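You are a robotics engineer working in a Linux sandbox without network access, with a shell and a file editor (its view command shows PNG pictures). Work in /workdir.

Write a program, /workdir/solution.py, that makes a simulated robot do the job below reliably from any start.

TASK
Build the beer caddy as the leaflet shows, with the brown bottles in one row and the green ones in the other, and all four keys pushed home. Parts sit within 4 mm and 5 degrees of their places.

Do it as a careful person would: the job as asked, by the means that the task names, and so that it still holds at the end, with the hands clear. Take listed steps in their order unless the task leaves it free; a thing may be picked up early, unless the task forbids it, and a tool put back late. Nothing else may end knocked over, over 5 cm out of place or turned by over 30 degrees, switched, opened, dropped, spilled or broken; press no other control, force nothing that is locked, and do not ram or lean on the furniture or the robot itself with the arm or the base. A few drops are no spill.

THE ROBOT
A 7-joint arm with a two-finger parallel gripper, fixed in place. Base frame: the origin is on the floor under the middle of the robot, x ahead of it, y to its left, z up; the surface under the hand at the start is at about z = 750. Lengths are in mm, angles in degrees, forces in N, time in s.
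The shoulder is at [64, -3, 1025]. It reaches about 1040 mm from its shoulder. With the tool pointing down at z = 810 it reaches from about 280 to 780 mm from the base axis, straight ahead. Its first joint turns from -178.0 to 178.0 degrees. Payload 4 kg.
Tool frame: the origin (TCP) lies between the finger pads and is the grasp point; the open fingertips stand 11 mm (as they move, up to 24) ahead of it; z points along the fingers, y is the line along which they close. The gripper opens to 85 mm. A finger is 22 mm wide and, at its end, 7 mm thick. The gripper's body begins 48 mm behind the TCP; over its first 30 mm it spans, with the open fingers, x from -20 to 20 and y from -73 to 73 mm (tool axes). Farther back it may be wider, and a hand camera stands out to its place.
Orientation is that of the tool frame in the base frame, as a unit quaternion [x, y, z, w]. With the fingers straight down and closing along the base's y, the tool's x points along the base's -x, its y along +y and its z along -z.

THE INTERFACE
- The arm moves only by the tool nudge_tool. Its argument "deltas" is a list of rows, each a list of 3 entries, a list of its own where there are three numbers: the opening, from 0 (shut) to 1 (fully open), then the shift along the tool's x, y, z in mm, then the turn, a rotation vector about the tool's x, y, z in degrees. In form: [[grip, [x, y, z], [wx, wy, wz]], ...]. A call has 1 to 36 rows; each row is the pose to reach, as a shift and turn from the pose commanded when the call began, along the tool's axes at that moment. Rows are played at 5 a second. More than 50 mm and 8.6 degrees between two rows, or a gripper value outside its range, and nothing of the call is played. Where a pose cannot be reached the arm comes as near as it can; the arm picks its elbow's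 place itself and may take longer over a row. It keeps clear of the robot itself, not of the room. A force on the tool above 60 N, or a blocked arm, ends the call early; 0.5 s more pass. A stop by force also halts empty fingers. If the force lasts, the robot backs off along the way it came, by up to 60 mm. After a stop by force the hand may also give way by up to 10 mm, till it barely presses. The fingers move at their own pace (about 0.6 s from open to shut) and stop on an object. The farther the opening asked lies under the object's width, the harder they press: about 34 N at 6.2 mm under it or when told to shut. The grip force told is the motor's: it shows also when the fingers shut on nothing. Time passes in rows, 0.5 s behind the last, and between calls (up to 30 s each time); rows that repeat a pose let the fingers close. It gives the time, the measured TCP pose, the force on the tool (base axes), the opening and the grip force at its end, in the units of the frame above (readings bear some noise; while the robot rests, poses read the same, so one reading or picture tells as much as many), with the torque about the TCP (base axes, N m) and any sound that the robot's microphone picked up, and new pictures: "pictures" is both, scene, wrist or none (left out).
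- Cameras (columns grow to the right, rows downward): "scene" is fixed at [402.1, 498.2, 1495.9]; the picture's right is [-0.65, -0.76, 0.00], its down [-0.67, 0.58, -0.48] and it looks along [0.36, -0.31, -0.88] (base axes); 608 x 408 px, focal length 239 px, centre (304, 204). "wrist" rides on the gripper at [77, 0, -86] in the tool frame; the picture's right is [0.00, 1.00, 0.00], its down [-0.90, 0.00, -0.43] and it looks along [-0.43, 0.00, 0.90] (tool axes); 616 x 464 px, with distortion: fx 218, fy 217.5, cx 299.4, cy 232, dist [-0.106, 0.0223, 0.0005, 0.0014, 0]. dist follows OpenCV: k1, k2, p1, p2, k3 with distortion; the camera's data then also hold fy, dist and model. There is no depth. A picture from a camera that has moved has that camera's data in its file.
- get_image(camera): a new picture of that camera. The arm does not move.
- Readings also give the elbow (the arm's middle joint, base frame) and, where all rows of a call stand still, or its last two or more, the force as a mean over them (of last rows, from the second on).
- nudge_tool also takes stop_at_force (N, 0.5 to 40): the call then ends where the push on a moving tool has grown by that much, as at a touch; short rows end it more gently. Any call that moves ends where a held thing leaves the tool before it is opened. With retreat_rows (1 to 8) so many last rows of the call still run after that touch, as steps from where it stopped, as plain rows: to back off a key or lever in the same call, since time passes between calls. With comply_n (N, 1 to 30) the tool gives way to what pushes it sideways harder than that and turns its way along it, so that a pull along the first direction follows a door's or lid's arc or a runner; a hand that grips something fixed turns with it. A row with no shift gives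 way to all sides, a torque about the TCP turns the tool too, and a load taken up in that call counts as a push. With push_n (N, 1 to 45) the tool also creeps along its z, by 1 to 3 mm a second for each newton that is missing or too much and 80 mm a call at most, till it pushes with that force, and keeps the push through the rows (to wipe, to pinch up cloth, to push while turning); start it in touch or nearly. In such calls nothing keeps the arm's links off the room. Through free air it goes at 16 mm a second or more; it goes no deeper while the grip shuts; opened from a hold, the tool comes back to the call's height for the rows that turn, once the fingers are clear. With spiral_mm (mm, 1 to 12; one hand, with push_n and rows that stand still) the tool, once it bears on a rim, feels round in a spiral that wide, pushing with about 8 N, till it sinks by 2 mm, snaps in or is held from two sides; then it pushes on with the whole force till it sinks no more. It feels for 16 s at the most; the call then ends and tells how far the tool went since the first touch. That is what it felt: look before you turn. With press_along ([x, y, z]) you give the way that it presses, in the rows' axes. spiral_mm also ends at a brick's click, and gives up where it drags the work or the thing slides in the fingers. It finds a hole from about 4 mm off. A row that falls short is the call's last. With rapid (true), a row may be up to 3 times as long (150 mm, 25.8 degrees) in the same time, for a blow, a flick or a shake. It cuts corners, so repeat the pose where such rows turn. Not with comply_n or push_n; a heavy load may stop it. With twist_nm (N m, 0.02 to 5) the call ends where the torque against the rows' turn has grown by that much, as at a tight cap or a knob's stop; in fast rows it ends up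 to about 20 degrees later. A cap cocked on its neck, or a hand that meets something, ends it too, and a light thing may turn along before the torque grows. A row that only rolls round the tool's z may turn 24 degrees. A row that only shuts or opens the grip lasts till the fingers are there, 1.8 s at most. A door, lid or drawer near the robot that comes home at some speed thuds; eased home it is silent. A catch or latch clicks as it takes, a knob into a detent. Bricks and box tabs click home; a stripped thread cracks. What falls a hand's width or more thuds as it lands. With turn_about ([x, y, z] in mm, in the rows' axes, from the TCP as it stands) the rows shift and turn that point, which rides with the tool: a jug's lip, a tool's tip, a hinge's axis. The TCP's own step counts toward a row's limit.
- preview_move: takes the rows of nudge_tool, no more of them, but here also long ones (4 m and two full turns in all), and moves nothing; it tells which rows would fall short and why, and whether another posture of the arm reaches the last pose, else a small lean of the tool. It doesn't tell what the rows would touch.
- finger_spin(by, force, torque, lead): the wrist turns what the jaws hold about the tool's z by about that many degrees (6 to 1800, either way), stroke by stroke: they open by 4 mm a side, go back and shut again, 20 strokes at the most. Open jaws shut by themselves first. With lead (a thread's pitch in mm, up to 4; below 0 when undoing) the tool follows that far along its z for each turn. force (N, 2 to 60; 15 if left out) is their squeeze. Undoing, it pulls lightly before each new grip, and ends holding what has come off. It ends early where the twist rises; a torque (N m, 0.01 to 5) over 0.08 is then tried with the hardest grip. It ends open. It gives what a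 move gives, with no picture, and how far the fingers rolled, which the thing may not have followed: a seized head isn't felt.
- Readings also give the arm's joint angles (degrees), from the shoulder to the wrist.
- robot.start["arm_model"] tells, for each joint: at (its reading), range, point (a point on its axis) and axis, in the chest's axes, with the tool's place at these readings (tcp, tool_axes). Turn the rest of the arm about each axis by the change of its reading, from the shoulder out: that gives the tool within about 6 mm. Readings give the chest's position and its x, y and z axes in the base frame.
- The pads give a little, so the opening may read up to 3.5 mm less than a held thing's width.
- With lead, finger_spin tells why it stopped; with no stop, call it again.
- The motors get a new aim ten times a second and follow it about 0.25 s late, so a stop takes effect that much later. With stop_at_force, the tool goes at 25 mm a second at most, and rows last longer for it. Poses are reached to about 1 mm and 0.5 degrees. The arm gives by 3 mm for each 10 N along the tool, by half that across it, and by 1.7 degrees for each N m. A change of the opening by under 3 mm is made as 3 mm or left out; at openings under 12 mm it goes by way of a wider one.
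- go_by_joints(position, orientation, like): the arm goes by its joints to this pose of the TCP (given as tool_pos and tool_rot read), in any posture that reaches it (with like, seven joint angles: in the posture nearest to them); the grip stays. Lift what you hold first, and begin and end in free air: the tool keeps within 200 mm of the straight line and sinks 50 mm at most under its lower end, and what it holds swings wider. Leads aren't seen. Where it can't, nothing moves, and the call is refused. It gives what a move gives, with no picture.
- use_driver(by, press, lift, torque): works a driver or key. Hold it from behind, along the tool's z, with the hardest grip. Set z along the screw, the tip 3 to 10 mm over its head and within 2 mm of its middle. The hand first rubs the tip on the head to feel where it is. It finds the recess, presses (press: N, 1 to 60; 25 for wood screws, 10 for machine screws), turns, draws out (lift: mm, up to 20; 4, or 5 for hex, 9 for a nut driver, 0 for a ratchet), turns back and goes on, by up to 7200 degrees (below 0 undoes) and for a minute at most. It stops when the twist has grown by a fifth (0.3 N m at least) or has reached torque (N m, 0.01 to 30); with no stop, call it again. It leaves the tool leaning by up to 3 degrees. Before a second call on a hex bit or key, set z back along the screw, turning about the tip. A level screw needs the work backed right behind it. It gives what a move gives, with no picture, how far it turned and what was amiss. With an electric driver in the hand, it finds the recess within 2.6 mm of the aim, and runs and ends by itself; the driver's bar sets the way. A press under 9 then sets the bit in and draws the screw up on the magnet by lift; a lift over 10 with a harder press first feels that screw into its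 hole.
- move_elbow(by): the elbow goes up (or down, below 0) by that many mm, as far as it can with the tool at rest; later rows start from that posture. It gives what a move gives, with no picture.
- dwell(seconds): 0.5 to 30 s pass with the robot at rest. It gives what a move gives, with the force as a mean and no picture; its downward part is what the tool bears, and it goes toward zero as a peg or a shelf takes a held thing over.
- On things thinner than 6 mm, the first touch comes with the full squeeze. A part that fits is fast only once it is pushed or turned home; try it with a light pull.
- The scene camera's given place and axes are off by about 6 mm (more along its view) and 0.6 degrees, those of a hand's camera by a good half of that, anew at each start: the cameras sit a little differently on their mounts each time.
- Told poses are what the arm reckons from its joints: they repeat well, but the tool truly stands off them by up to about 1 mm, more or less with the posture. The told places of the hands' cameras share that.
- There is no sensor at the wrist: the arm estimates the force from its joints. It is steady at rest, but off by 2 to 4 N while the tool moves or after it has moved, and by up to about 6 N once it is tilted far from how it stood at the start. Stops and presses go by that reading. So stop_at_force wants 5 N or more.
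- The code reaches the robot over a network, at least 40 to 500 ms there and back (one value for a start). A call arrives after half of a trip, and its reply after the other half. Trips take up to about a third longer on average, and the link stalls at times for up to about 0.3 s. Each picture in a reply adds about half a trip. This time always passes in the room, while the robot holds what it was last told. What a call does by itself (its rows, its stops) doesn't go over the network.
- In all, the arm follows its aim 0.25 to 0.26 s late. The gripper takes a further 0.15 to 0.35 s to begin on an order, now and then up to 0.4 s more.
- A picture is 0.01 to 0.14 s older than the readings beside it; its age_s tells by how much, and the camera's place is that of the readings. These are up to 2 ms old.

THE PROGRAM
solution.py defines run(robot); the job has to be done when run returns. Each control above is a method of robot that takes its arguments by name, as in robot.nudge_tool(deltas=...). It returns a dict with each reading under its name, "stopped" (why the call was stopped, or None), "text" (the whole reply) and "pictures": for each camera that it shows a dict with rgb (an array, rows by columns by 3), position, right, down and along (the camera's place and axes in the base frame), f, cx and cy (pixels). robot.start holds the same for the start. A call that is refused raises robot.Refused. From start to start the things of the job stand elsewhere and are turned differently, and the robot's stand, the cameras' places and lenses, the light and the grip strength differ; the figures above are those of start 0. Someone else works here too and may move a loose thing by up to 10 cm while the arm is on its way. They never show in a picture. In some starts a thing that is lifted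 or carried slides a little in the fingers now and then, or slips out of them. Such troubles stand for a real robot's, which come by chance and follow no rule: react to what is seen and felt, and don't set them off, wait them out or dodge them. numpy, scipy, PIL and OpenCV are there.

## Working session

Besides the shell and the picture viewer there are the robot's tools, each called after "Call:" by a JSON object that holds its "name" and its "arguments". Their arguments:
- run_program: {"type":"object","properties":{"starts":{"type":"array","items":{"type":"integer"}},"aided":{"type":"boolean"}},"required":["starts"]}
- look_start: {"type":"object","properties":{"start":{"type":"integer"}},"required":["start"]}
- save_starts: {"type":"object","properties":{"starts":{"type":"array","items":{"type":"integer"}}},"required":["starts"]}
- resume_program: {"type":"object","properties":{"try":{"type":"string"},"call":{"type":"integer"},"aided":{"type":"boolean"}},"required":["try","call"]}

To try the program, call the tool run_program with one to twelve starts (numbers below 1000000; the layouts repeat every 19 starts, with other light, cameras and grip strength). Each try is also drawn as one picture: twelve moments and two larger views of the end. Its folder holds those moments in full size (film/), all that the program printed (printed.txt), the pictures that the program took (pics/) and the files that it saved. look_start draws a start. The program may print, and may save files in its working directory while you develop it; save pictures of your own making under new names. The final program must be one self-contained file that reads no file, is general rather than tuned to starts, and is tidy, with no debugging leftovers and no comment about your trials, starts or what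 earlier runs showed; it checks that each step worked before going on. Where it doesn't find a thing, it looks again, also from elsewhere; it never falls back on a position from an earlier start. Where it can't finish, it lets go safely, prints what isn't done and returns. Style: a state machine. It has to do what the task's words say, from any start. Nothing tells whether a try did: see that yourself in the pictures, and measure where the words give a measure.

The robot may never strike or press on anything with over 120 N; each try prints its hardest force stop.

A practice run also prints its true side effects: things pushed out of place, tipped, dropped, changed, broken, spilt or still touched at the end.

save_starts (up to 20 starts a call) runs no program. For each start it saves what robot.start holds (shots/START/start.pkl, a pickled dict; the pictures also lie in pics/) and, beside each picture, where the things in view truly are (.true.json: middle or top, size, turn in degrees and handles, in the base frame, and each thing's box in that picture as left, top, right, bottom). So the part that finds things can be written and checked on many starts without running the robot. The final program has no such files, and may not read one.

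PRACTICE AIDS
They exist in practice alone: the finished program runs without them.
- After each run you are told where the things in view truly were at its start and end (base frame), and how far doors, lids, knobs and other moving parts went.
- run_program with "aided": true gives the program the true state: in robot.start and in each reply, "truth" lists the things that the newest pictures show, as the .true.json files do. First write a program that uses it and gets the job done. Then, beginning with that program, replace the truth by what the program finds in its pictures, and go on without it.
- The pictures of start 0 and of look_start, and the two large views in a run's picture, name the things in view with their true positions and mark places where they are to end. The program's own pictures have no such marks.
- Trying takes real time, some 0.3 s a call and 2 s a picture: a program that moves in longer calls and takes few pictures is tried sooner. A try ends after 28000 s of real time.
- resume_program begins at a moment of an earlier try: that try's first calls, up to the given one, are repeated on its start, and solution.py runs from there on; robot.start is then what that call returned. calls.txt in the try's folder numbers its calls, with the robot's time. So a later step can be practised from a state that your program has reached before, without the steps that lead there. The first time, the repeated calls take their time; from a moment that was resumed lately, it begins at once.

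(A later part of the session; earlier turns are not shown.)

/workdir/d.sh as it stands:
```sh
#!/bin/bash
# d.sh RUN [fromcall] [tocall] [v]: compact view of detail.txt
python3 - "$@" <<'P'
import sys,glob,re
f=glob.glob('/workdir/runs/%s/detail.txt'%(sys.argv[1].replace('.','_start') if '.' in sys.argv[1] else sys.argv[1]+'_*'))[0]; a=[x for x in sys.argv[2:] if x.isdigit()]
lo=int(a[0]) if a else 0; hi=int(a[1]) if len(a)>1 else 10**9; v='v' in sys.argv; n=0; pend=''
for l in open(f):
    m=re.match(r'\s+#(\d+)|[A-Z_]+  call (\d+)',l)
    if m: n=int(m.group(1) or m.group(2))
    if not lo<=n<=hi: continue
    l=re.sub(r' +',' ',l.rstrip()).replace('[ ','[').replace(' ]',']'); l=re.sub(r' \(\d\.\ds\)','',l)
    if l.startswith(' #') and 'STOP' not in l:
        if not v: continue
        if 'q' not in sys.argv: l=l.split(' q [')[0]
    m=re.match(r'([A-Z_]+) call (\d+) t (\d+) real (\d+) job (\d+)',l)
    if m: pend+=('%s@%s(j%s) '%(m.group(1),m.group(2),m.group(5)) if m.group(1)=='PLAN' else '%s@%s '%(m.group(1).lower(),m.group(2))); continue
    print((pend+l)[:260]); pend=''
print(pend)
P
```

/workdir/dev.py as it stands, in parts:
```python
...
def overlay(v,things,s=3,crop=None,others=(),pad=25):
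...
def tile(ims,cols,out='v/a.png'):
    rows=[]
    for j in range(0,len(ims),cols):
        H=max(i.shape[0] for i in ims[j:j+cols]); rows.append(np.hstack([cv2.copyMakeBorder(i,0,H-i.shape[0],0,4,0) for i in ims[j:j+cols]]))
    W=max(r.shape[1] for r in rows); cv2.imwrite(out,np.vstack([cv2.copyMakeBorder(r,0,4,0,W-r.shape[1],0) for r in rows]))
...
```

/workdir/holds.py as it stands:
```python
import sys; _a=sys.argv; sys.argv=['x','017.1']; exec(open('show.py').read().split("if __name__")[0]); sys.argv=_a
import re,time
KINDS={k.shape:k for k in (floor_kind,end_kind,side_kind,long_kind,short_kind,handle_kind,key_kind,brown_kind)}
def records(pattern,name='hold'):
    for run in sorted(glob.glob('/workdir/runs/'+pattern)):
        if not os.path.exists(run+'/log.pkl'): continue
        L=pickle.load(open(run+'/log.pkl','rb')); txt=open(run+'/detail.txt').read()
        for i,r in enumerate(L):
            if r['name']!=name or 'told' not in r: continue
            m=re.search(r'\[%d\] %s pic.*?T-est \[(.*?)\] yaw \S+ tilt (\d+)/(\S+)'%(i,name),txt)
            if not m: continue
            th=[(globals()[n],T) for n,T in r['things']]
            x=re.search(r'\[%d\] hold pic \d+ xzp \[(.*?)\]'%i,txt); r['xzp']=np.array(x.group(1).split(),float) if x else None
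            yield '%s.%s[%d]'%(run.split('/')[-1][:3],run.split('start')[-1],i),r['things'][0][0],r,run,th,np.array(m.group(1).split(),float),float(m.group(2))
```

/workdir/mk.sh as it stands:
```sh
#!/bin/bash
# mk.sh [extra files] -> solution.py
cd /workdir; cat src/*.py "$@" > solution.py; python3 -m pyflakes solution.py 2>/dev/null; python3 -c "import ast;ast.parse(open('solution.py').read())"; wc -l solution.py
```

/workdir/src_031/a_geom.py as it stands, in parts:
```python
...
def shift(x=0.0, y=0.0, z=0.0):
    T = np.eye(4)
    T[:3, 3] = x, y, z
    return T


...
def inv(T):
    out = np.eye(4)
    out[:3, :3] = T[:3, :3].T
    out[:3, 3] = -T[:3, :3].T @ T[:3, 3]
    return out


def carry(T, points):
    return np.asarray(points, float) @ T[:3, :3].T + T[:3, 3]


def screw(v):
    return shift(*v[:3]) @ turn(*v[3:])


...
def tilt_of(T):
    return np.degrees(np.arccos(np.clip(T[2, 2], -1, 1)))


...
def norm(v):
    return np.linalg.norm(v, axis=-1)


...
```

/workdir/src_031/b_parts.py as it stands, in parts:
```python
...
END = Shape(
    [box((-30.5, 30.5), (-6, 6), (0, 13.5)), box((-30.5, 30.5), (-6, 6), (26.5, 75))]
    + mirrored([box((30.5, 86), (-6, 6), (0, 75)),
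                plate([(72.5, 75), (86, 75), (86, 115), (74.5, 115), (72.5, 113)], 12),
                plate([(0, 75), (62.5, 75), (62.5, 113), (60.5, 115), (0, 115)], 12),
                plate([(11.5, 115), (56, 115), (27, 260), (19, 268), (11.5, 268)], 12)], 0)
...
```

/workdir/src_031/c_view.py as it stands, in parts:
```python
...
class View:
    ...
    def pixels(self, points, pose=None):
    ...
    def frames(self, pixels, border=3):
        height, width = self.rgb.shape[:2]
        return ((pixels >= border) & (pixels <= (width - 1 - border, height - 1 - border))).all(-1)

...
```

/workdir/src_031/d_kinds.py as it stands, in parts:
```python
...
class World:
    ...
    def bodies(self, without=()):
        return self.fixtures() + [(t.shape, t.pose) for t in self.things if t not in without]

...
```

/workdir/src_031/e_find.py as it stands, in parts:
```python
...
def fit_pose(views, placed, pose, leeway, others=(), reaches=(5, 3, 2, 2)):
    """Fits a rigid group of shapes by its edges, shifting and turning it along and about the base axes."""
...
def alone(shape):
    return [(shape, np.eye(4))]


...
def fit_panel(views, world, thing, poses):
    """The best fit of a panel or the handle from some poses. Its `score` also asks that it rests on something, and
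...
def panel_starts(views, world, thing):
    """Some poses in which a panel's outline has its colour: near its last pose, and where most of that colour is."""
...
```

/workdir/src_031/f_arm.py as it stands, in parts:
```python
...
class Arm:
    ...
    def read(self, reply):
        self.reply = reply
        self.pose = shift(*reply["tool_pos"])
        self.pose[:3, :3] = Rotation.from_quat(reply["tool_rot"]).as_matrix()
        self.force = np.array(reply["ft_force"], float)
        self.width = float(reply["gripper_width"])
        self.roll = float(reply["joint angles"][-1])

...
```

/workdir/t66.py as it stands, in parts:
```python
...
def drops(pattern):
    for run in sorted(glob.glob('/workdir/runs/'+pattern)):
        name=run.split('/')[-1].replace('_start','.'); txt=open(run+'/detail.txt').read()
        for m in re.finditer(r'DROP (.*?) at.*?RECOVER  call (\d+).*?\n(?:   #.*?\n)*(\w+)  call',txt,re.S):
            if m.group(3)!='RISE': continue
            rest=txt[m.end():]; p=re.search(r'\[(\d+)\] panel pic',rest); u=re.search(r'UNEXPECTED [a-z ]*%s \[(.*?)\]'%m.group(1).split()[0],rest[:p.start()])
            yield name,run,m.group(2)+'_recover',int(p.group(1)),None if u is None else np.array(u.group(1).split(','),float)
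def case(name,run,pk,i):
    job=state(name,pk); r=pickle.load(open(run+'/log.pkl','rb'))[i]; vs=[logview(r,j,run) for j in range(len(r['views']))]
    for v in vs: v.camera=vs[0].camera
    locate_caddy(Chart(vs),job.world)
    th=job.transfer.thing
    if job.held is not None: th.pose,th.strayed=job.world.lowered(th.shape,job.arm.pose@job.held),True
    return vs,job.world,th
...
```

```bash
cd /workdir; cat src/g_plan.py
```

```text
# ---------------------------------------------------------------- planning

STANDOFF = 50.0
LIFT = 45.0
FAR = 30.0
EYE = (77.0, 0.0, -86.0)


class Space:
    """The table and a list of bodies, to keep things clear of."""

    def __init__(self, bodies):
        self.bodies = [(shape, inv(T)) for shape, T in bodies]
        corners = [carry(T, shape.corners) for shape, T in bodies]
        self.low = np.array([c.min(0) for c in corners]).reshape(-1, 3)
        self.high = np.array([c.max(0) for c in corners]).reshape(-1, 3)

    def clearance(self, points, enough=FAR, table=True):
        """The least distance of the points from anything, up to `enough`."""
        low, high = points.min(0), points.max(0)
        least = min(enough, low[2] - TABLE) if table else enough
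        for index in np.flatnonzero(np.all((self.low < high + least) & (self.high > low - least), 1)):
            shape, back = self.bodies[index]
            local = carry(back, points)
            near = np.all((local > shape.low - least) & (local < shape.high + least), 1)
            if near.any():
                least = min(least, shape.distance(local[near]).min())
            if least < 0:
                break
        return least

    def hand_clearance(self, poses, opening, enough=FAR, least=0.0):
        """The hand's and the forearm's clearance along some poses; the search ends once it is under `least`."""
        for T in poses:
            enough = self.clearance(carry(T, hand_points(opening)), enough)
            if enough >= least and T[2, 3] - HAND_LENGTH * T[2, 2] < TABLE + 380:
                forearm = np.linspace(T[:3, 3] - HAND_LENGTH * T[:3, 2], posture(T)[2], 8)[:6]
                enough = self.clearance(forearm, enough + 75) - 75
            if enough < least:
                break
        return enough


class Step:
    """A part's way to where it is let go: in the caddy's frame if that is a seat, else in the base frame.

    The robot takes a look at way[-3], and the last leg is straight. `entries` are the distances from the way's end
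    at which the part has to slip into something. A joined way begins where the part is. `rest` is where it comes to rest.
    """

    def __init__(self, kind, title, way, entries=(), seat=None, grasps=None, joined=False):
        self.grasps, self.joined = grasps or kind.grasps, joined
        self.kind, self.title, self.way, self.entries, self.seat, self.rest = kind, title, way, entries, seat, way[-1]
        self.along = (way[-1] - way[-2])[:3, 3] / norm((way[-1] - way[-2])[:3, 3])

    def placed(self, caddy, sway=0.0):
        return self.way if self.seat is None else [caddy @ swayed(self.seat, sway) @ inv(self.seat) @ T for T in self.way]


def rest_step(kind, pose):
    return Step(kind, "set down the " + kind.name, [raised(pose, dz) for dz in (45, 18, 6, 0)])


def return_step(kind, pose):
    """Takes a part to a place that may be a slot."""
    return Step(kind, "put back the " + kind.name, [raised(pose, dz) for dz in (60, 34, 28, 0)], [22, 15])


def leaflet_jobs():
    """The jobs in the leaflet's order. Each is a list of alternative steps, of which one has to be done."""
    def seated(kind, title, way, entries, *more):
        return Step(kind, title, way, entries, way[-1], *more)

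    def end(spin):
        way = [turn(z=spin) @ flat(x, 0, z, 90) for x, z in ((158, 62), (150, 12), (147, 0), (102, 0))]
        return [seated(end_kind, "end", way, [40])]

    def key(title, spin, z):
        seat = turn(z=spin) @ shift(115.4, 0, z - 22)
        return [seated(key_kind, title, [seat @ shift(x, 0, z) for x, z in ((22, 55), (3, 30), (0, 25), (0, 0))], [22])]

    def side(sign):
        way = [shift(0, sign * y, z) for y, z in ((90, 150), (67.5, 124), (67.5, 119), (67.5, 35))]
        return [seated(side_kind, "side", way, [80, 40])]

    def short(x):
        """It leans away from the end and is let go a little early, which keeps the knuckles off the end."""
        leaning = shift(x, 0, 78) @ turn(y=-2.4 * np.sign(x)) @ shift(z=-78)
        way = [flat(0.3 * x, 0, z, 90) for z in (215, 135)] + [leaning @ flat(0, 0, z, 90) for z in (124, 119, 36)]
        return [Step(short_kind, "short divider", way, [79, 20], flat(x, 0, 26, 90))]

    def bottle(kind, x, y):
        way = [shift(0.5 * x, 1.3 * y, z) for z in (240, 135)] + [shift(x, y, z) for z in (124, 119, 26)]
        return [seated(kind, kind.name, way, [89, 60])]

    def handle(title, stations, entry, *more):
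        """It goes half way in, till it lies balanced in the first end, and is then taken anew between the ends."""
        return [seated(handle_kind, title, [turn(z=spin) @ shift(x, 0, 238.1) for x in stations], [entry], *more)
                for spin in (0, 180)]

    long_way = [flat(0, 0, 285, 20), flat(0, 0, 50, 20), shift(z=36), shift(z=30), shift(z=21)]
    return ([end(0), end(180), key("floor key", 0, 26), key("floor key", 180, 26), side(1), side(-1),
             [seated(long_kind, "long divider", long_way, [5])], short(32.2), short(-32.2)]
            + [bottle(kind, x, y) for kind, y in zip(BOTTLES, (33, -33)) for x in (65.6, -65.6, 0)]
            + [handle("handle into one end", (280, 254, 248, 102), 142, BEHIND_MIDDLE),
               handle("handle into the other end", (102, 50, 44, 0), 40, NEAR_TIP, True),
               key("handle key", 0, 254), key("handle key", 180, 254)])


def strain(poses, room, clearance, wanted):
    """What speaks against working at these tool poses."""
    lean = np.degrees(np.arccos(-poses[0][2, 2]))
    return (lean / 40) ** 2 + 3 * ramp(room, 35, 0) ** 2 + 4 * ramp(clearance, wanted, 1) ** 2


def nearest_first(pose, grasp, spins, roll):
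    """The symmetries under which the arm reaches a part, those with the most upright and relaxed hand first. With
    each come a bound on its cost, and the cost of rolling the last joint there from `roll`, if that is given."""
    offers = []
    for spin in spins:
        T = pose @ spin @ grasp.hold
        room = reach_room([T]) if T[2, 2] < 0.05 else -1
        if room > 2:
            rolling = 0.0 if roll is None else ((posture(T)[1] - roll) / 110) ** 2
            offers.append((strain([T], room, FAR, 9) + rolling, rolling, spin))
    return sorted(offers, key=lambda offer: offer[0])


def best_hold(kind, way, grasp, space, spins, tight=None, roll=None):
    """The best (cost, symmetry) for holding a part by a grasp along a way, and for the open hand at the way's end.
    `tight` is the least clearance that will do, if not the grasp's."""
    best, usual = (np.inf, None), 1.5 if kind in (key_kind, short_kind) else 2.5
    tight = tight or grasp.tight or usual
    if grasp in BY_THE_NECK and tilt_of(way[-1]) > 30:
        return best
    for bound, rolling, spin in nearest_first(way[-1], grasp, spins, roll):
        if bound >= best[0]:
            break
        held = [T @ spin @ grasp.hold for T in reversed(way)]
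        away = [held[0] @ shift(z=-back) for back in np.linspace(0, STANDOFF, 5)]
        clearance = space.hand_clearance(away[:1], grasp.opening, 9, tight)
        room = reach_room(away[:0:-1] + held) if clearance >= tight else -1
        if room > 2:
            clearance = space.hand_clearance(away[1:], grasp.opening, clearance, tight)
            clearance = space.hand_clearance(held, grasp.width, clearance, tight)
            cost = strain(held, room, clearance, 3 * usual) + rolling
            if clearance >= tight and cost < best[0]:
                best = cost, spin
    return best


def lift_way(kind, pose):
    """The way along which the hand lifts a loose part, last pose first. The tip of a fallen end goes up in an arc."""
    if kind is not end_kind or tilt_of(pose) < 50:
        return [raised(pose, dz) for dz in (LIFT, 30, 15, 0)]
    outward = np.r_[pose[:2, 2], 0] / norm(pose[:2, 2])
    angles = np.radians(np.linspace(35, tilt_of(pose), 7))
    way = [shift(*230 * (np.sin(angle) * outward + np.cos(angle) * UP - pose[:3, 2])) @ pose for angle in angles]
    return [raised(way[0], dz) for dz in (110, 55)] + way


class Holds:
    """The grasps that work along a way, found as they are asked for. allowed(grasp, symmetry) rules some out."""

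    def __init__(self, kind, way, space, allowed=lambda grasp, spin: True, tight=None, carrying=False):
        self.kind, self.way, self.space, self.allowed, self.tight = kind, way, space, allowed, tight
        self.carrying, self.known = carrying, {}

    def best(self, grasp, roll=None):
        spins = [spin for spin in self.kind.symmetries if self.allowed(grasp, spin)]
        return best_hold(self.kind, self.way, grasp.carried if self.carrying else grasp, self.space, spins, self.tight, roll)

    def __call__(self, grasp):
        if grasp not in self.known:
            self.known[grasp] = self.best(grasp)
        return self.known[grasp]


def shared_grasp(places, bound=np.inf):
    """The cheapest (cost, grasp) that works at all of some places, given as Holds."""
    best, places = (bound, None), sorted(places, key=lambda holds: -len(holds.known))
    for grasp in sorted(places[0].kind.grasps, key=lambda g: g.cost):
        cost = grasp.cost
        if cost >= best[0] or best[1] and best[1].tight and cost > best[1].cost + 0.3:
            break
        for holds in places:
            cost += holds(grasp)[0] if cost < best[0] else 0
        if cost < best[0]:
            best = cost, grasp
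    return best


def step_holds(step, caddy, space):
    """A key goes in by a firm grasp, with the camera on the outer side, where it sees the hole. What goes into a slot by
    a rough grasp is held low."""
    def allowed(grasp, spin):
        if grasp.rough:
            return step.seat is None and (not step.entries or (step.way[-1] @ spin @ grasp.hold)[2, 3] < TABLE + 110)
        if step.seat is not None and step.kind is key_kind:
            return carry(spin @ grasp.hold, EYE)[0] > 30
        return grasp in step.grasps and (spin is step.kind.symmetries[0] or not step.joined)

    return Holds(step.kind, chain(step.placed(caddy), 16), space, allowed, carrying=True)


def on_bare_table(world, points):
    return world.table.distance(points).max() < -9


WORK_ZONE = Shape([box((-178, 178), (-92, 92), (0, 270)), box((-295, 295), (-72, 72), (80, 270))])

TURNING_ROOM = Shape([np.vstack([circle(150, 0), circle(150, 30)])])


def within(zone, pose, things, margin=0.0):
    """The things that reach into a shape, or come that near to it."""
    space = Space([(zone, pose)])
    return [t for t in things if space.clearance(carry(t.pose, t.shape.surface), margin + 1, False) < margin]


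def choose_site(world, jobs):
    """A place for the caddy at which the awkward steps can be done, with few things in the way."""
    movable = world.small()
    bodies = world.bodies([world.floor] + movable)
    space, offers = Space(bodies), []
    plan = box(np.linspace(-165, 165, 34), np.linspace(-92, 92, 19), [12])
    middle = (carry(world.rack, (0, 66, 0))[1] + carry(world.tray, (0, -80, 0))[1]) / 2
    for x, y, yaw in box(range(370, 621, 25), middle + np.arange(-60, 61, 15), range(0, 180, 10)):
        site = flat(x, y, TABLE, yaw)
        across = abs(wrap(yaw - bearing((x, y)) - 90, 180))
        clearance = space.clearance(carry(site, plan), 30, False) if across < 65 else 0
        if clearance > 5 and on_bare_table(world, carry(site, plan)):
            offers.append((2 * ramp(clearance, 30, 5) ** 2 + (across / 40) ** 2 + ((x - 490) / 120) ** 2
                           + 2 * len(within(WORK_ZONE, site, movable)), site))
    best, tried = (np.inf, None), 0
    for cost, site in sorted(offers, key=lambda offer: offer[0]):
        for index in (2, 3, 0, 1, 15, 17, 18):
            if cost < best[0]:
                built = [(FLOOR, site)] + [(job[0].kind.shape, site @ job[0].seat) for job in jobs[:index] if job is not jobs[15]]
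                there = Space((bodies if index < 15 else world.fixtures()) + built)
                cost += min(shared_grasp([step_holds(step, site, there)])[0] for step in jobs[index])
        best = min(best, (cost, site), key=lambda offer: offer[0])
        tried += best[1] is not None
        if tried > 20:
            break
    return best[1]


def floor_slides(world):
    """Steps that take the floor to the site just over the table, as it may tip in the fingers. Returns those with
    the fewest small things in their way, and the things in the way of the first."""
    floor, small, offers = world.floor, world.small(), []
    space = Space(world.bodies([floor] + small))
    for site in (world.site @ spin for spin in floor_kind.symmetries):
        for x, y, share in [(0, 0, 0.5)] + [*box((0, -35, 35), (0, -20, 20), (0, 1))]:
            middle = shift(x, y) @ blend(floor.pose, site, [share])[0]
            turns = [shift(*(middle - T)[:3, 3]) @ T for T in (floor.pose, site)] * bool(share != 0.5)
            way = [raised(T, 5) for T in chain([floor.pose, *turns, site], 15)]
            swept = carry_all(np.array(way), FLOOR.surface[::3])
            gaps = [space.clearance(points, 9, False) for points in swept]
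            if min(gaps) >= min(gaps[0], gaps[-1], 6) - 1 and on_bare_table(world, np.array(way)[:, :3, 3]):
                touched = [t for t in small if Space([(t.shape, t.pose)]).clearance(swept.reshape(-1, 3), 9, False) < 8]
                step = Step(floor_kind, "slide the floor", [floor.pose] + way + [raised(site, 4.9), site], joined=True)
                offers.append((len(touched), len(way) - min(gaps), step, touched))
    offers.sort(key=lambda offer: offer[:2])
    return [step for count, _, step, _ in offers[:4] if count == offers[0][0]], offers[0][3] if offers else []


class Transfer:
    """One move of a part. At both ends the tool's pose is the part's pose, times a symmetry, times the grasp.

    `home` is where the part came from, `origin` its seat there if it had one, and `exit` the moves that free it.
    """

    def __init__(self, thing, step, grasp, source, target):
        self.thing, self.step, self.grasp = thing, step, grasp
        self.put = target(grasp)[1]
        roll = posture(target.way[-1] @ self.put @ grasp.carried.hold)[1]
        self.take = inv(thing.pose) @ source.way[-1] @ source.best(grasp, roll)[1]
        self.home, self.origin = None, thing.seat
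        self.exit = [np.eye(4)] if step.joined else [T @ inv(source.way[-1]) for T in source.way[-2::-1]]
        self.attempts = self.retakes = 0


def free_spots(world, thing):
    """Roomy places on the bare table. Keys and bottles may stay there for long, so they keep out of the work zone."""
    zones = [(WORK_ZONE, world.site)] + [(TURNING_ROOM, world.site)] * world.astray()
    count, radius, zones = (14, 25 + thing.shape.radius / 2, zones) if thing in world.small() else (7, 35, [])
    space = Space(world.bodies([thing]) + zones)
    offers, ring = [], np.vstack([circle(r, z) for r in (0, radius) for z in (5, thing.shape.high[2] / 2)])
    for spot in box(range(280, 781, 25), range(-650, 651, 25), [TABLE]):
        if 330 < norm(spot[:2]) < 770 and on_bare_table(world, spot + ring) and not world.doubted(spot, 80):
            clearance = space.clearance(spot + ring, 100, False)
            if clearance > 0:
                offers.append((abs(norm(spot[:2]) - 540) / 150 + norm(spot - thing.middle) / 600 - clearance / 40, spot))
    spots = []
    for _, spot in sorted(offers, key=lambda offer: offer[0]):
        if len(spots) < count and all(norm(spot - other) > 65 for other in spots):
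            spots.append(spot)
    return spots


def grounded(kind, rest):
    """The pose of a part that is turned as `rest` says, on the ground over the origin."""
    return shift(*-carry(rest, kind.shape.centre)[:2], -carry(rest, kind.shape.corners)[:, 2].min()) @ rest


def rest_steps(thing, spot):
    """Steps that stand or lay a part down at a spot. The handle may also be let go aslant, so that it topples."""
    kind, steps = thing.kind, []
    rests = [(turn(x=90), 360) if kind in SLATS else (np.eye(4), 1 if kind in BOTTLES else 180)]
    if kind is key_kind or kind in BOTTLES and tilt_of(thing.pose) > 45:
        rests += [(turn(y=90), 360)] + [(turn(x=90), 360)] * (kind is key_kind and bool(abs(thing.pose[2, 1]) > 0.5))
    for rest, period in rests + [(turn(x=45), 360)] * (kind is handle_kind):
        for yaw in range(0, period, 45):
            place = flat(*spot, bearing(spot) + yaw)
            steps.append(rest_step(kind, place @ grounded(kind, rest)))
            if kind is handle_kind:
                steps[-1].rest = place
    return steps


def slot_steps(world, kind):
    """Steps that stand a side or divider, upright or on end, in a slot of the rack that is wider than its own."""
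    return [return_step(kind, world.rack @ slot @ grounded(kind, turn(y=spin))) for owner, slot in RACK_SLOTS
            for spin in (0, 90, -90) if kind in SLATS and owner.shape.high[1] > kind.shape.high[1]]


def squared(thing):
    """The nearest pose in which a leaning part would rest on a face."""
    axis = np.abs(thing.pose[2, :3]).argmax()
    up = thing.pose[:3, axis] * np.sign(thing.pose[2, axis])
    about = np.cross(up, UP)
    pivot = shift(*thing.middle)
    return pivot @ turn(*about / max(norm(about), 1e-9) * np.degrees(np.arccos(min(up[2], 1)))) @ inv(pivot) @ thing.pose


def plan_transfer(world, things, steps, shunned=(), roughly=False):
    """The best move of one of the things along one of the steps; else a move to a stopover on the way there. A thing
    that has strayed goes first, as it may lean on the others.

    `shunned` lists (thing, grasp) that are not to be tried again. As a last resort, a part is taken roughly: with
    fingers that may graze things, and a key as if it rested on a face.
    """
    def first_move(source, goals, stopovers, depth, bound):
        best = bound, None
        for tried, group in enumerate(stopovers if depth else [goals]):
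            for step, target, onward in group:
                cost, grasp = shared_grasp([source, target], best[0])
                if grasp and depth:
                    cost += first_move(onward, goals, [group], depth - 1, best[0] - cost)[0]
                if cost < best[0] - 1e-6:
                    best = cost, (step, grasp, source, target)
            if best[1] and tried > 3:
                break
        return best

    def options(thing):
        space, pose = Space(world.bodies([thing])), squared(thing) if roughly and thing.kind is key_kind else thing.pose

        def fits(step):
            points = carry(step.way[-2], thing.shape.surface)
            return step.seat is not None or space.clearance(points, 9, False) > 3 and (step.entries or on_bare_table(world, points))

        def targets(ways):
            return [(step, step_holds(step, world.floor.pose, space), Holds(thing.kind, lift_way(thing.kind, step.rest), space))
                    for step in ways if fits(step)]

        def allowed(grasp, spin):
            suits = grasp.rough >= roughly and (grasp.carried is grasp or tilt_of(pose) > 50)
            return suits and (thing, grasp) not in shunned and (spin is thing.kind.symmetries[0] or not steps[0].joined)

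        @functools.cache
        def stopovers():
            slots = targets(slot_steps(world, thing.kind))
            return [slots] + [slots + targets(rest_steps(thing, spot)) for spot in free_spots(world, thing)]

        source = Holds(thing.kind, lift_way(thing.kind, pose), space, allowed, -1.0 if roughly else None)
        return source, targets(steps), stopovers

    for strayed in (True, False):
        known, best = {thing: options(thing) for thing in things if thing.strayed == strayed}, (np.inf, None)
        for depth in range(1 if steps[0].joined else 3 + strayed):
            for thing, (source, goals, stopovers) in known.items():
                cost, move = first_move(source, goals, stopovers() if depth else [], depth, best[0])
                if move:
                    best = cost, Transfer(thing, *move)
            if best[1]:
                return best[1]
    return None if roughly else plan_transfer(world, things, steps, shunned, True)


def viewpoint(world, arm, thing, earlier, distances, pitches=(0, 25)):
    """A tool pose that shows a thing well, from another side than the earlier views."""
    space, others = Space(world.bodies()), world.bodies([thing])
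    points = carry(thing.pose, thing.shape.surface[::len(thing.shape.surface) // 25])
    offers = []
    for heading, distance, pitch in itertools.product(range(0, 360, 30), distances, pitches):
        T = hand_pose(thing.middle, heading, pitch) @ shift(*-carry(arm.camera.place, distance * np.array([0, -0.2, 0.98])))
        if reach_room([T]) > 8 and space.hand_clearance([T], FULL_OPENING, FAR, FAR) >= FAR:
            eye = carry(T, arm.camera.place[:3, 3])
            hidden = np.any([shape.hides(carry(inv(P), eye), carry(inv(P), points)) for shape, P in others], 0).mean()
            sight = (eye - thing.middle) / distance
            fresh = min([1.0] + [norm(sight - (v.eye - thing.middle) / norm(v.eye - thing.middle)) for v in earlier])
            offers.append((6 * hidden + distance / 100 + abs(posture(T)[1] - arm.roll) / 120 - 4 * fresh, T))
    return min(offers, key=lambda offer: offer[0])[1] if offers else None


def via_poses(ends, count, steady):
    """Poses for a roadmap: above and behind its ends, and scattered over the way between them. Steady ones hardly
    lean otherwise than the ends do, so that a load hangs still."""
    chance = np.random.default_rng(int(100 * np.abs(ends[0]).sum()) + count)
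    for T in ends:
        yield from (raised(T, dz) for dz in (30, 65, 105, 145, 185, 230, 280))
        yield from (T @ shift(z=-back) for back in (30, 70))
    for _ in range(count):
        T, other = ends[::chance.choice((1, -1))]
        point = T[:3, 3] + chance.choice((0, 0, 1)) * chance.uniform() * (other[:3, 3] - T[:3, 3])
        wild = chance.uniform()
        point[:2] *= 1 + chance.uniform() * (470 / norm(point[:2]) - 1)
        point += wild * chance.normal(0, 40, 3) + chance.uniform(20, 330) * UP
        heading = wild ** 2 * chance.normal(0, 90)
        toward = turn(z=heading) @ other if steady else hand_pose(point, bearing(T[:3, 1]) - 90 + heading)
        outward = np.cross(point, UP) / norm(point[:2]) * wild * chance.uniform(0, 14 if steady else 35)
        via = turn(*outward) @ blend(T, toward, [np.clip(chance.uniform(-steady, 2), 0, 1)])[0]
        via[:3, 3] = point
        yield via


def roadmap_route(start, roll, goal, clearance, lowest, margin, count, steady):
    """Searches a roadmap of about `count` poses for rows that keep a margin, or what there is of it near the ends.
    High ways are preferred."""
    def wanted(T):
        return min([margin] + [gap - 1.5 + 0.15 * norm(T[:2, 3] - end[:2, 3]) for end, gap in gaps])

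    def clear(T):
        return clearance(T, wanted(T), wanted(T)) >= wanted(T)

    @functools.cache
    def stretch(i, j):
        for winding in (0, 1, -1):
            if reach_room([nodes[i]] + leg(nodes[i], nodes[j], 40, winding), rolls[i]) >= 0:
                poses = leg(nodes[i], nodes[j], 0.7 * margin, winding, margin / 5)
                if not all(map(clear, poses[2::4] + poses[0::4] + poses[1::2])):
                    return None
                pace = 16 + 24 * ramp(min(map(wanted, poses)), 5, 20)
                return leg(nodes[i], nodes[j], pace, winding, 2 + pace / 7) + [nodes[j]]
        return None

    gaps = [(T, clearance(T, FAR, -np.inf)) for T in (start, goal)]
    nodes = [start, goal] + [T for T in via_poses((start, goal), count, steady) if reach_room([T]) > 4 and clear(T)]
    rolls = [roll] + [posture(T)[1] for T in nodes[1:]]
    places = np.array([np.r_[T[:2, 3], 1.5 * angle, T[2, 3], 150 * T[:3, 2]] for T, angle in zip(nodes, rolls)])
    heights = np.array([lowest(T) for T in nodes])
    risk = 6 * ramp(np.minimum(heights[:, None], heights), TABLE + 295, TABLE + 50)
    lengths = 40 + norm(places[:, None] - places) + risk * np.maximum(norm(places[:, None, :3] - places[:, :3]) - 60, 0)
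    for _ in range(4 * count):
        before, path = csgraph.dijkstra(lengths, indices=0, return_predecessors=True)[1], [1]
        while path[0] > 0:
            path.insert(0, int(before[path[0]]))
        if path[0] < 0:
            break
        blocked = next((pair for pair in zip(path, path[1:]) if stretch(*pair) is None), None)
        if blocked is None:
            return [T for pair in zip(path, path[1:]) for T in stretch(*pair)]
        lengths[blocked] = 0
    return None


def route(start, roll, goal, space, opening, load=None):
    """Rows from one tool pose to another that keep the hand, and the points of its load, clear of everything.
    They come in two stages: a brisk one, and the last one down among the things."""
    def clearance(T, enough, least):
        enough = space.hand_clearance([T], opening, enough, least)
        return enough if load is None or enough < least else space.clearance(carry(T, load), enough)

    def lowest(T):
        return carry(T, hand_points(opening) if load is None else load)[:, 2].min()

    bulky = load is not None and np.ptp(load, axis=0).max() > 100
    efforts = [(40, 50, True), (22, 60, True), (14, 120, True)] if bulky else [(22, 60, False)]
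    for effort in efforts + [(14, 120, False), (7, 200, False)]:
        rows = roadmap_route(start, roll, goal, clearance, lowest, *effort)
        if rows:
            heights = np.array([lowest(T) for T in [start] + rows])
            last_high = np.flatnonzero(heights > min(TABLE + (290 if bulky else 215), heights.max() - 10))[-1]
            return rows[:last_high], rows[last_high:]
    return None
```

```bash
cd /workdir; cat t66.py t56.py fl.py st.py show.py; ls runs | tail -30
```

```text
# find_panel on logged drops: state before the survey + the survey's views
exec(open('st.py').read())
def drops(pattern):
    for run in sorted(glob.glob('/workdir/runs/'+pattern)):
        name=run.split('/')[-1].replace('_start','.'); txt=open(run+'/detail.txt').read()
        for m in re.finditer(r'DROP (.*?) at.*?RECOVER  call (\d+).*?\n(?:   #.*?\n)*(\w+)  call',txt,re.S):
            if m.group(3)!='RISE': continue
            rest=txt[m.end():]; p=re.search(r'\[(\d+)\] panel pic',rest); u=re.search(r'UNEXPECTED [a-z ]*%s \[(.*?)\]'%m.group(1).split()[0],rest[:p.start()])
            yield name,run,m.group(2)+'_recover',int(p.group(1)),None if u is None else np.array(u.group(1).split(','),float)
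def case(name,run,pk,i):
    job=state(name,pk); r=pickle.load(open(run+'/log.pkl','rb'))[i]; vs=[logview(r,j,run) for j in range(len(r['views']))]
    for v in vs: v.camera=vs[0].camera
    locate_caddy(Chart(vs),job.world)
    th=job.transfer.thing
    if job.held is not None: th.pose,th.strayed=job.world.lowered(th.shape,job.arm.pose@job.held),True
    return vs,job.world,th
if 't66' in sys.argv[0]:
    for k,(name,run,pk,i,c) in list(enumerate(drops(sys.argv[1])))[int(sys.argv[2])::int(sys.argv[3])]:
        if len(sys.argv)>4 and str(k) not in sys.argv[4:]: continue
        vs,w,th=case(name,run,pk,i); t0=time.time(); home=carry(state(name,pk).transfer.thing.pose,th.shape.centre)
        st=check_panels(vs,w,th); f=fit_panel(vs,w,th,[th.pose])
        print(k,name,pk,th.kind.name,'truth',c,'err %.0f'%norm(th.middle-(home if c is None else c)),'sh %.2f score %.2f'%(f.share,f.score),[t.kind.name for t in st[1:]],'%.0fs'%(time.time()-t0),flush=True)
exec(open('fl.py').read())
S=samples(); ks=[int(a) for a in sys.argv[2:]] or range(len(S)); ims=[]; mode=sys.argv[1]
for k in ks:
    vs,w,th,G=loadk(S,k); t0=time.time(); use=vs[:8] if mode=='s' else vs; c=carry(G,th.shape.centre)
    f=find_panel(use,w,th); spots,starts,first=find_panel.info; t1=time.time()-t0; g=fit_panel(use,w,th,G)
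    print(k,th.kind.name[:5],'spots',[int(norm(s-c)) for s in spots],'starts',[int(off(th,T,G)) for T in starts],'first %.2f:%.0f last %.2f:%.0f'%(first.score,off(th,first.pose,G),f.score,off(th,f.pose,G)),'sh %.2f n %d gap %.1f | true %.2f sh %.2f %.0fs'%(f.share,f.count,f.gap,g.score,g.share,t1),flush=True)
# fallen-panel samples
exec(open('/workdir/holds.py').read())
EXTRA={('028.50',36):(511,-320,798,0,0),('028.51',35):(539,-286,784,7,0),('027.33',65):(557,-298,778,5,90)}
def samples():
    out=[]
    for run in sorted(glob.glob('/workdir/runs/028_*'))+['/workdir/runs/027_start33']:
        name=run.split('/')[-1].replace('_start','.')
        for i,r in enumerate(pickle.load(open(run+'/log.pkl','rb'))):
            if (name,i) in EXTRA: e=EXTRA[name,i]; r['truth']=dict(centre=list(e[:3]),yaw=e[3],tilt=e[4])
            elif r['name']!='fallen': continue
            if (name,i)==('028.59',38): r['truth']=dict(centre=[473,-357,790],yaw=2,tilt=50)
            if r['truth'] and r['truth']['centre'][2]>700: out.append((name,i,run,r))
    return out
def load(s):
    name,i,run,r=s; vs=[logview(r,j,run) for j in range(len(r['views']))]
    for v in vs: v.camera=vs[0].camera
    th=[(globals()[n],T) for n,T in r['things']]; w=World(); g=lambda s:next((T for sh,T in th if sh is s),None)
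    w.rack,w.tray,w.leaflet=g(RACK),g(TRAY),g(LEAFLET)
    things=[Thing(KINDS[s],T) for s,T in th if s in KINDS]; w.things=things[1:]+things[:1]; w.floor=w.things[0]
    for t in w.things[:-1]:
        if t is w.floor or (t.kind not in (key_kind,brown_kind) and abs(carry(inv(w.floor.pose),t.middle)[:2]/(110,70)).max()<1): t.seat=inv(w.floor.pose)@t.pose
    w.table=Shape([r['table']]) if 'table' in r else find_table(Chart(vs)); w.site=r.get('site',w.floor.pose)
    return vs,w,things[0],np.array(r['truth']['centre'],float)
GT={**pickle.load(open('/workdir/gt0.pkl','rb')),**pickle.load(open('/workdir/gt1.pkl','rb'))}
def loadk(S,k):
    vs,w,th,c=load(S[k])
    for j in range(k):
        if S[j][0]==S[k][0]: w.things.append(Thing(KINDS[globals()[S[j][3]['things'][0][0]]],GT[j]))
    return vs,w,th,GT[k]
def off(th,T,G):
    C=th.shape.corners; return norm(carry(T,C)[:,None]-carry(G,C)).min(1).max()
# offline: exec(open('st.py').read()); job=state('017.0','441_plan')
exec(open('/workdir/holds.py').read())
os.makedirs('/tmp/w',exist_ok=True); os.chdir('/tmp/w'); exec(open('/workdir/dbg.py').read().split('class _Robot')[0]+'class _Robot: pass\n'); os.chdir('/workdir')
def state(run,name):
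    job=_U(open('/workdir/runs/%s/st/%s.pkl'%(run.replace('.','_start'),name),'rb')).load()[0]
    for k,v in World().__dict__.items(): job.world.__dict__.setdefault(k,v)
    return job
exec(open('/workdir/dev.py').read())
# show.py RUN idx[:view] ... [s=scale] [c=cols] [raw] [full]
run=glob.glob('/workdir/runs/%s'%(sys.argv[1].replace('.','_start') if '.' in sys.argv[1] else sys.argv[1]+'_*'))[0]; L=pickle.load(open(run+'/log.pkl','rb')); opt=dict(a.split('=') for a in sys.argv[2:] if '=' in a); ims=[]
_PICS={}
def logview(r,j,run=run):
    n,tool,op=r['views'][j]; cam=Camera(); cam.mount,cam.gains=r['mount'],r['gains']
    if run not in _PICS: _PICS[run]=[(f[:-5],np.array(json.load(open(f))['position'])) for f in sorted(glob.glob(run+'/pics/*_wrist.json'))]
    eye=carry(tool,NOMINAL[:3,3]); f=min(_PICS[run],key=lambda p:norm(p[1]-(r['told'][j] if 'told' in r else eye)))[0]
    v=loadview(f,cam,op); v.tool=tool; v.file=f; return v
if __name__=='__main__':
  for a in [a for a in sys.argv[2:] if a[0].isdigit()]:
    r=L[int(a.split(':')[0])]; th=[(globals()[n],T) for n,T in r['things'] if n not in('PEDESTAL','LEAFLET')]
    for j in ([int(a.split(':')[1])] if ':' in a else range(len(r['views']))):
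        v=logview(r,j); crop=(0,0,616,464)
        if 'full' not in sys.argv:
            P=v.pixels(carry(th[0][1],th[0][0].corners)); pad=int(opt.get('pad',25)); lo=np.clip(P.min(0)-pad,0,(600,450)); hi=np.clip(P.max(0)+pad,16,(616,464)); crop=(*lo,*hi)
        if 'crop' in opt: crop=eval(opt['crop'])
        if 'raw' in sys.argv or 'both' in sys.argv: ims.append(overlay(v,[],s=int(opt.get('s',2)),crop=crop))
        if 'raw' not in sys.argv: ims.append(overlay(v,th,s=int(opt.get('s',2)),crop=crop))
  tile(ims,int(opt.get('c',3)))
027_start22
027_start30
027_start31
027_start33
027_start35
027_start36
027_start37
027_start38
027_start39
027_start40
027_start41
028_start50
028_start51
028_start52
028_start53
028_start54
028_start55
028_start56
028_start57
028_start58
028_start59
028_start60
028_start61
029_start33
030_start62
030_start63
030_start64
030_start65
030_start66
030_start67
```

```bash
cd /workdir; export OMP_NUM_THREADS=1 OPENBLAS_NUM_THREADS=1; ./mk.sh; (timeout 560 python3 t66.py '030_*' 0 2 > o1.txt 2>&1 &) ; timeout 560 python3 t66.py '030_*' 1 2 > o2.txt 2>&1; sleep 5; cat o1.txt o2.txt
```

```text
2604 solution.py
0 030.62 55_recover end truth [ 489. -439.  892.] err 1 sh 0.79 score 1.28 [] 13s
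2 030.63 54_recover end truth [651.  13. 769.] err 1 sh 0.79 score 1.93 [] 61s
4 030.65 55_recover end truth [ 417. -334.  884.] err 32 sh 0.33 score -0.30 ['side'] 82s
1 030.62 127_recover end truth None err 2 sh 0.80 score 1.16 [] 11s
3 030.64 76_recover end truth [ 501. -425.  892.] err 1 sh 0.81 score 1.40 [] 40s
5 030.66 78_recover end truth None err 1 sh 0.77 score 1.53 [] 35s
7 030.67 84_recover end truth [ 550. -260.  801.] err 1 sh 0.83 score 2.24 [] 74s
```

```bash
cd /workdir; cat o1.txt; ./d.sh 030.65 40 130 | cut -c1-220 | head -60
```

```text
0 030.62 55_recover end truth [ 489. -439.  892.] err 1 sh 0.79 score 1.28 [] 13s
2 030.63 54_recover end truth [651.  13. 769.] err 1 sh 0.79 score 1.93 [] 61s
4 030.65 55_recover end truth [ 417. -334.  884.] err 32 sh 0.33 score -0.30 ['side'] 82s
seat@40  touch beyond -0.2
release@43 examine@45 PLAN@45(j0)  plan end: end at [493.5 -417.8 892.] tilt 0 g0 -> [102. 0. 0.]
inspect@45 pick@45  [9] refit pic 47 end d [-0.9 0.1 -0.] sh 0.92 n 196 T-est [0.4 -0.3 0.] yaw 0.5 tilt 0/0.0
carry@52 DROP end at [452.6 -374.5 1034.2]
TROUBLE dropped
recover@55 rise@57 survey@57  UNEXPECTED caddy end [417.0, -334.0, 884.0] yaw -95.0 tilt 43 off 113
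 [11] panel pic 73 side at [497.3 -370.1 800.7] z [-1. -9. 100.] sh 0.64 n 735 score 0.82 T-est [0.9 -1.6 -2.9] yaw 0.7 tilt 5/5.1 (37.5s)
 [12] panel pic 73 end at [489.3 -462.5 892.7] z [0. -0. 100.] sh 0.65 n 609 score 0.77 T-est [-0.4 0.4 -0.7] yaw 0.1 tilt 0/0.2 (53.9s)
 check_panels ['side', 'end'] (99.3s)
 [13] key pic 73 score 0.89 at [599.4 131.3 757.] z [-100. 0. 0.] T-est [-5. 0.2 -1.5] yaw 16.8 tilt 96/90.0
 [14] key pic 73 score 0.77 at [650.3 117.2 772.] z [0. 0. 100.] T-est [0.7 1.1 0.] yaw 0.2 tilt 0/0.0
 [15] key pic 73 score 1.12 at [282.3 128.5 757.] z [-100. 0. 0.] T-est [0. 0. 1.4] yaw 4.5 tilt 90/90.0
 [16] key pic 73 score 1.01 at [564.6 158.7 769.] z [0. 100. 0.] T-est [-0.5 0. -0.8] yaw -0.8 tilt 90/90.0
 [17] stock pic 73 ['handl 481,221 t0', 'short 430,-235 t0', 'short 590,-250 t0', 'long 506,-286 t0', 'side 502,-330 t0', 'side 497,-370 t5', 'end 489,-462 t0', 'end 489,-461 t0', 'brown 586,289 t0', 'brown 337,297 t0', 
examine@73  UNEXPECTED wedge key [598.0, 132.0, 762.0] yaw -90.0 tilt 96 off 5
 [18] panel pic 84 side at [502. -330.3 798.7] z [0. 0. 100.] sh 0.58 n 1069 score 0.78 T-est [-0.1 0.3 -0.7] yaw 0.4 tilt 0/0.3 (57.4s)
TROUBLE the side is not where it was
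recover@84 rise@85 survey@85  UNEXPECTED caddy side [498.0, -372.0, 798.0] yaw -5.0 tilt 5 off 42
 [19] panel pic 101 end at [489.5 -462.6 892.2] z [0. -0. 100.] sh 0.64 n 577 score 0.71 T-est [-0.6 0.6 -0.2] yaw -0.1 tilt 0/0.3 (42.7s)
 check_panels ['end'] (53.0s)
 [20] key pic 101 score 0.70 at [649.9 117.1 772.] z [0. 0. 100.] T-est [0.4 0.8 0.] yaw 1.3 tilt 0/0.0
 [21] key pic 101 score 0.94 at [598.2 132.2 762.6] z [95. -28. -14.] T-est [-0.5 0.4 -0.1] yaw -10.0 tilt 96/98.3
 [22] key pic 101 score 1.10 at [282.2 128.9 757.] z [-100. 0. 0.] T-est [0. 0.4 1.5] yaw 4.0 tilt 90/90.0
 [23] key pic 101 score 0.99 at [565.1 159. 769.] z [0. 100. 0.] T-est [-0.7 0. -1.3] yaw -0.8 tilt 90/90.0
 [24] stock pic 101 ['handl 481,221 t0', 'short 430,-235 t0', 'short 590,-250 t0', 'long 506,-286 t0', 'side 502,-330 t0', 'side 502,-330 t0', 'end 489,-462 t0', 'end 489,-462 t0', 'brown 337,298 t0', 'brown 585,290 t0',
examine@101  [25] panel pic 107 end at [489.3 -461.7 892.5] z [0. -0. 100.] sh 0.74 n 1729 score 1.64 T-est [-0.3 -0.3 -0.5] yaw 0.6 tilt 0/0.1 (50.0s)
PLAN@107(j0)  plan set down the end: end at [489.3 -461.7 892.5] tilt 0 g32 -> [630. -50. 750.]
inspect@107 pick@107  [26] refit pic 111 end d [0.2 0.1 0.5] sh 0.85 n 327 T-est [-0.5 -0.5 -0.5] yaw 0.1 tilt 0/0.1
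 UNEXPECTED caddy end [417.0, -333.0, 884.0] yaw -95.0 tilt 43 off 120
 #116 STOP stopped in row 3: the held thing left the tool; the commande [-0.9 0.7 -1.9]
TROUBLE the hand touched something
recover@116 rise@117 survey@117 
```

```bash
cd /workdir; export OMP_NUM_THREADS=1 OPENBLAS_NUM_THREADS=1; cat o1.txt; cat > t68.py <<'E'
exec(open('t66.py').read())
k=int(sys.argv[1]); name,run,pk,i,c=list(drops('030_*'))[k]
vs,w,th=case(name,run,pk,i); print('last',th.middle)
st=panel_starts(vs,w,th); ims=[]
for T in st:
    f=fit_panel(vs,w,th,[T]); print(carry(T,th.shape.centre),tilt_of(T),'->',carry(f.pose,th.shape.centre),'%.2f %.2f'%(f.share,f.score),tilt_of(f.pose))
best=min(st,key=lambda T:norm(carry(T,th.shape.centre)-c))
for v in vs:
    P=v.pixels(c)
    if v.frames(P,30): ims.append(overlay(v,[(END,best)],s=2,crop=(*np.clip(P-110,0,None),*np.minimum(P+110,(616,464)))))
tile(ims,3)
E
python3 t68.py 4
```

```text
0 030.62 55_recover end truth [ 489. -439.  892.] err 1 sh 0.79 score 1.28 [] 13s
2 030.63 54_recover end truth [651.  13. 769.] err 1 sh 0.79 score 1.93 [] 61s
4 030.65 55_recover end truth [ 417. -334.  884.] err 32 sh 0.33 score -0.30 ['side'] 82s
last [ 412.8 -338.5  892.1]
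[ 400.5 -304.6  896. ] 52.98490429179054 -> [ 403.1 -305.3  893.9] 0.30 -0.50 53.01398091963434
[ 401.7 -303.7  901.1] 51.236648136961534 -> [ 404.3 -303.2  902.1] 0.32 -0.35 51.45789112045898
[ 304.5 -374.2  864.4] 59.89715383706001 -> [ 305.8 -373.2  861.8] 0.22 -0.73 60.362767145988606
[ 394.3 -351.9  784.7] 96.0189286379405 -> [ 390.4 -358.7  778.2] 0.33 -0.35 95.69331598653686
[ 410.6 -375.1  857.7] 98.03020333349855 -> [ 412.2 -375.   858.4] 0.24 -0.78 96.94172324643544
```

View /workdir/v/a.png

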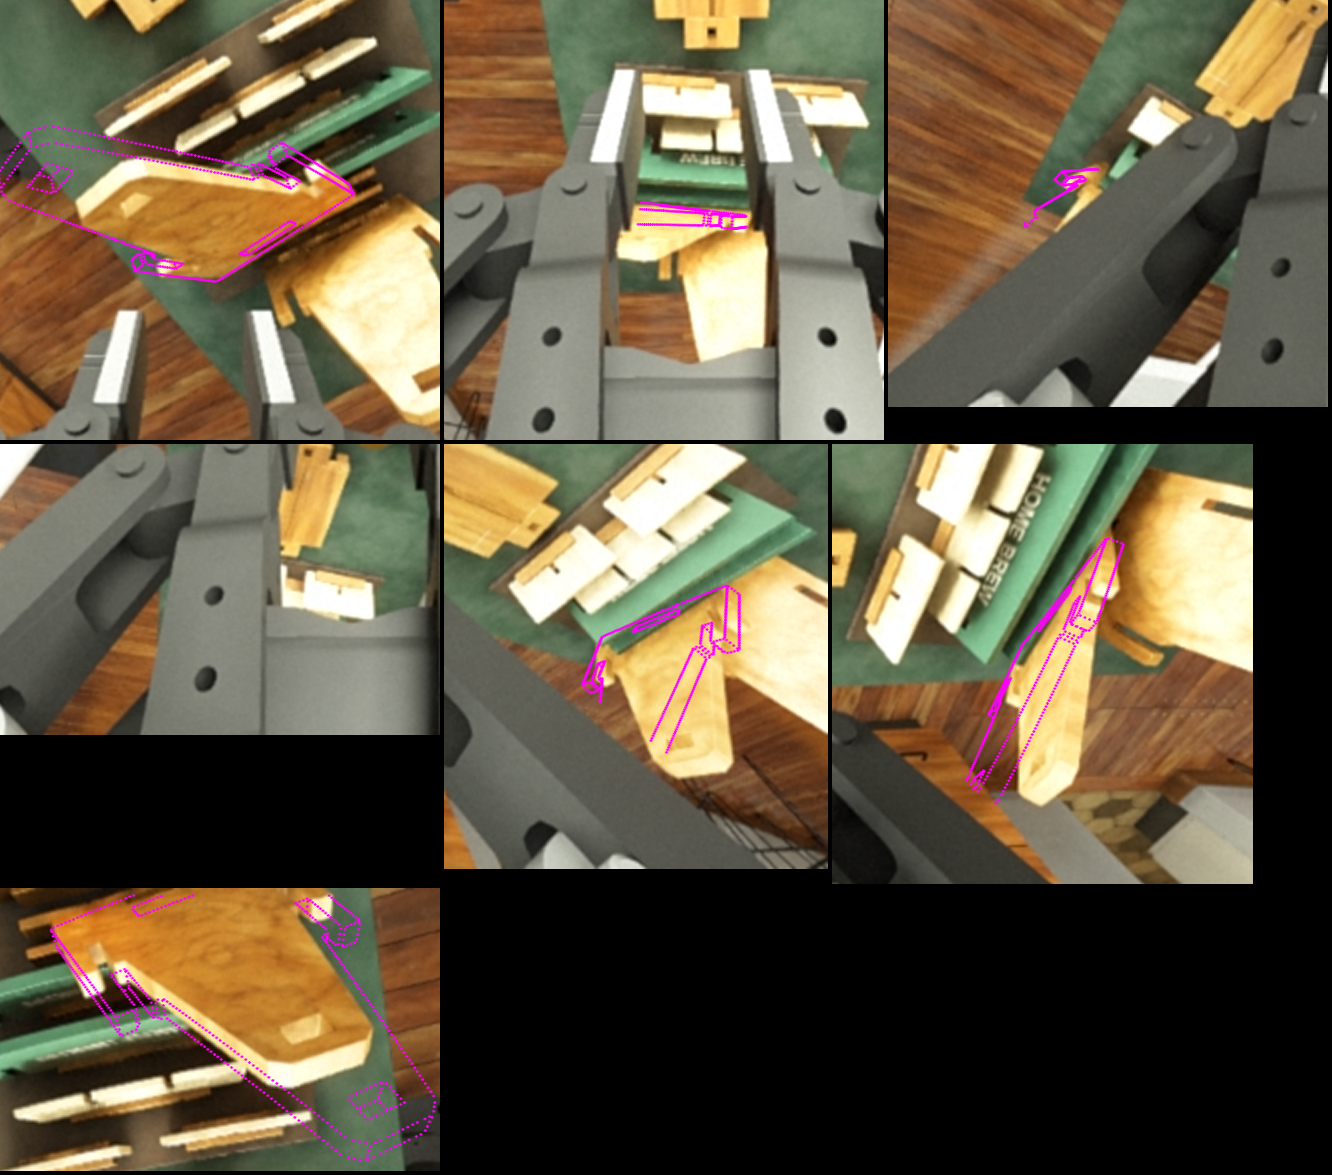

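```bash
cd /workdir; export OMP_NUM_THREADS=1 OPENBLAS_NUM_THREADS=1; cat > t68.py <<'E'
exec(open('t66.py').read())
k=int(sys.argv[1]); name,run,pk,i,c=list(drops('030_*'))[k]
vs,w,th=case(name,run,pk,i); print('last',th.middle)
st=panel_starts(vs,w,th); ims=[]
others=w.bodies([th]); rng=np.random.default_rng(0); mid=shift(*th.shape.centre)
for reaches in ((5,3,2,2),(14,10,7,5,3,2)):
  t0=time.time(); res=[]
  for n in range(24):
    T=st[n%2]@mid@screw(rng.normal(0,(10,10,10,6,6,6)))@inv(mid)
    f=fit_pose(vs,alone(th.shape),T,[12]*6,others,reaches); res.append((round(f.share,2),int(norm(carry(f.pose,th.shape.centre)-c))))
  print(reaches,sorted(res)[::-1],time.time()-t0)
E
python3 t68.py 4 & python3 t66.py '030_*' 0 1 6; wait
```

```text
last [ 412.8 -338.5  892.1]
(5, 3, 2, 2) [(np.float64(0.35), 34), (np.float64(0.31), 35), (np.float64(0.3), 44), (np.float64(0.3), 44), (np.float64(0.3), 27), (np.float64(0.29), 42), (np.float64(0.29), 31), (np.float64(0.29), 30), (np.float64(0.28), 40), (np.float64(0.28), 34), (np.float64(0.28), 26), (np.float64(0.27), 55), (np.float64(0.27), 54), (np.float64(0.27), 49), (np.float64(0.27), 38), (np.float64(0.27), 38), (np.float64(0.27), 35), (np.float64(0.27), 33), (np.float64(0.26), 56), (np.float64(0.26), 47), (np.float64(0.26), 42), (np.float64(0.26), 34), (np.float64(0.25), 44), (np.float64(0.24), 40)] 9.897345066070557
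(14, 10, 7, 5, 3, 2) [(np.float64(0.42), 23), (np.float64(0.39), 23), (np.float64(0.36), 25), (np.float64(0.35), 31), (np.float64(0.35), 27), (np.float64(0.34), 30), (np.float64(0.32), 18), (np.float64(0.32), 9), (np.float64(0.31), 33), (np.float64(0.3), 28), (np.float64(0.3), 23), (np.float64(0.3), 16), (np.float64(0.29), 27), (np.float64(0.29), 19), (np.float64(0.28), 49), (np.float64(0.28), 29), (np.float64(0.27), 48), (np.float64(0.27), 44), (np.float64(0.27), 43), (np.float64(0.27), 31), (np.float64(0.26), 38), (np.float64(0.26), 37), (np.float64(0.26), 35), (np.float64(0.25), 36)] 17.969531774520874
6 030.66 144_recover end truth [ 497. -523.  768.] err 8 sh 0.92 score 2.14 [] 54s
```

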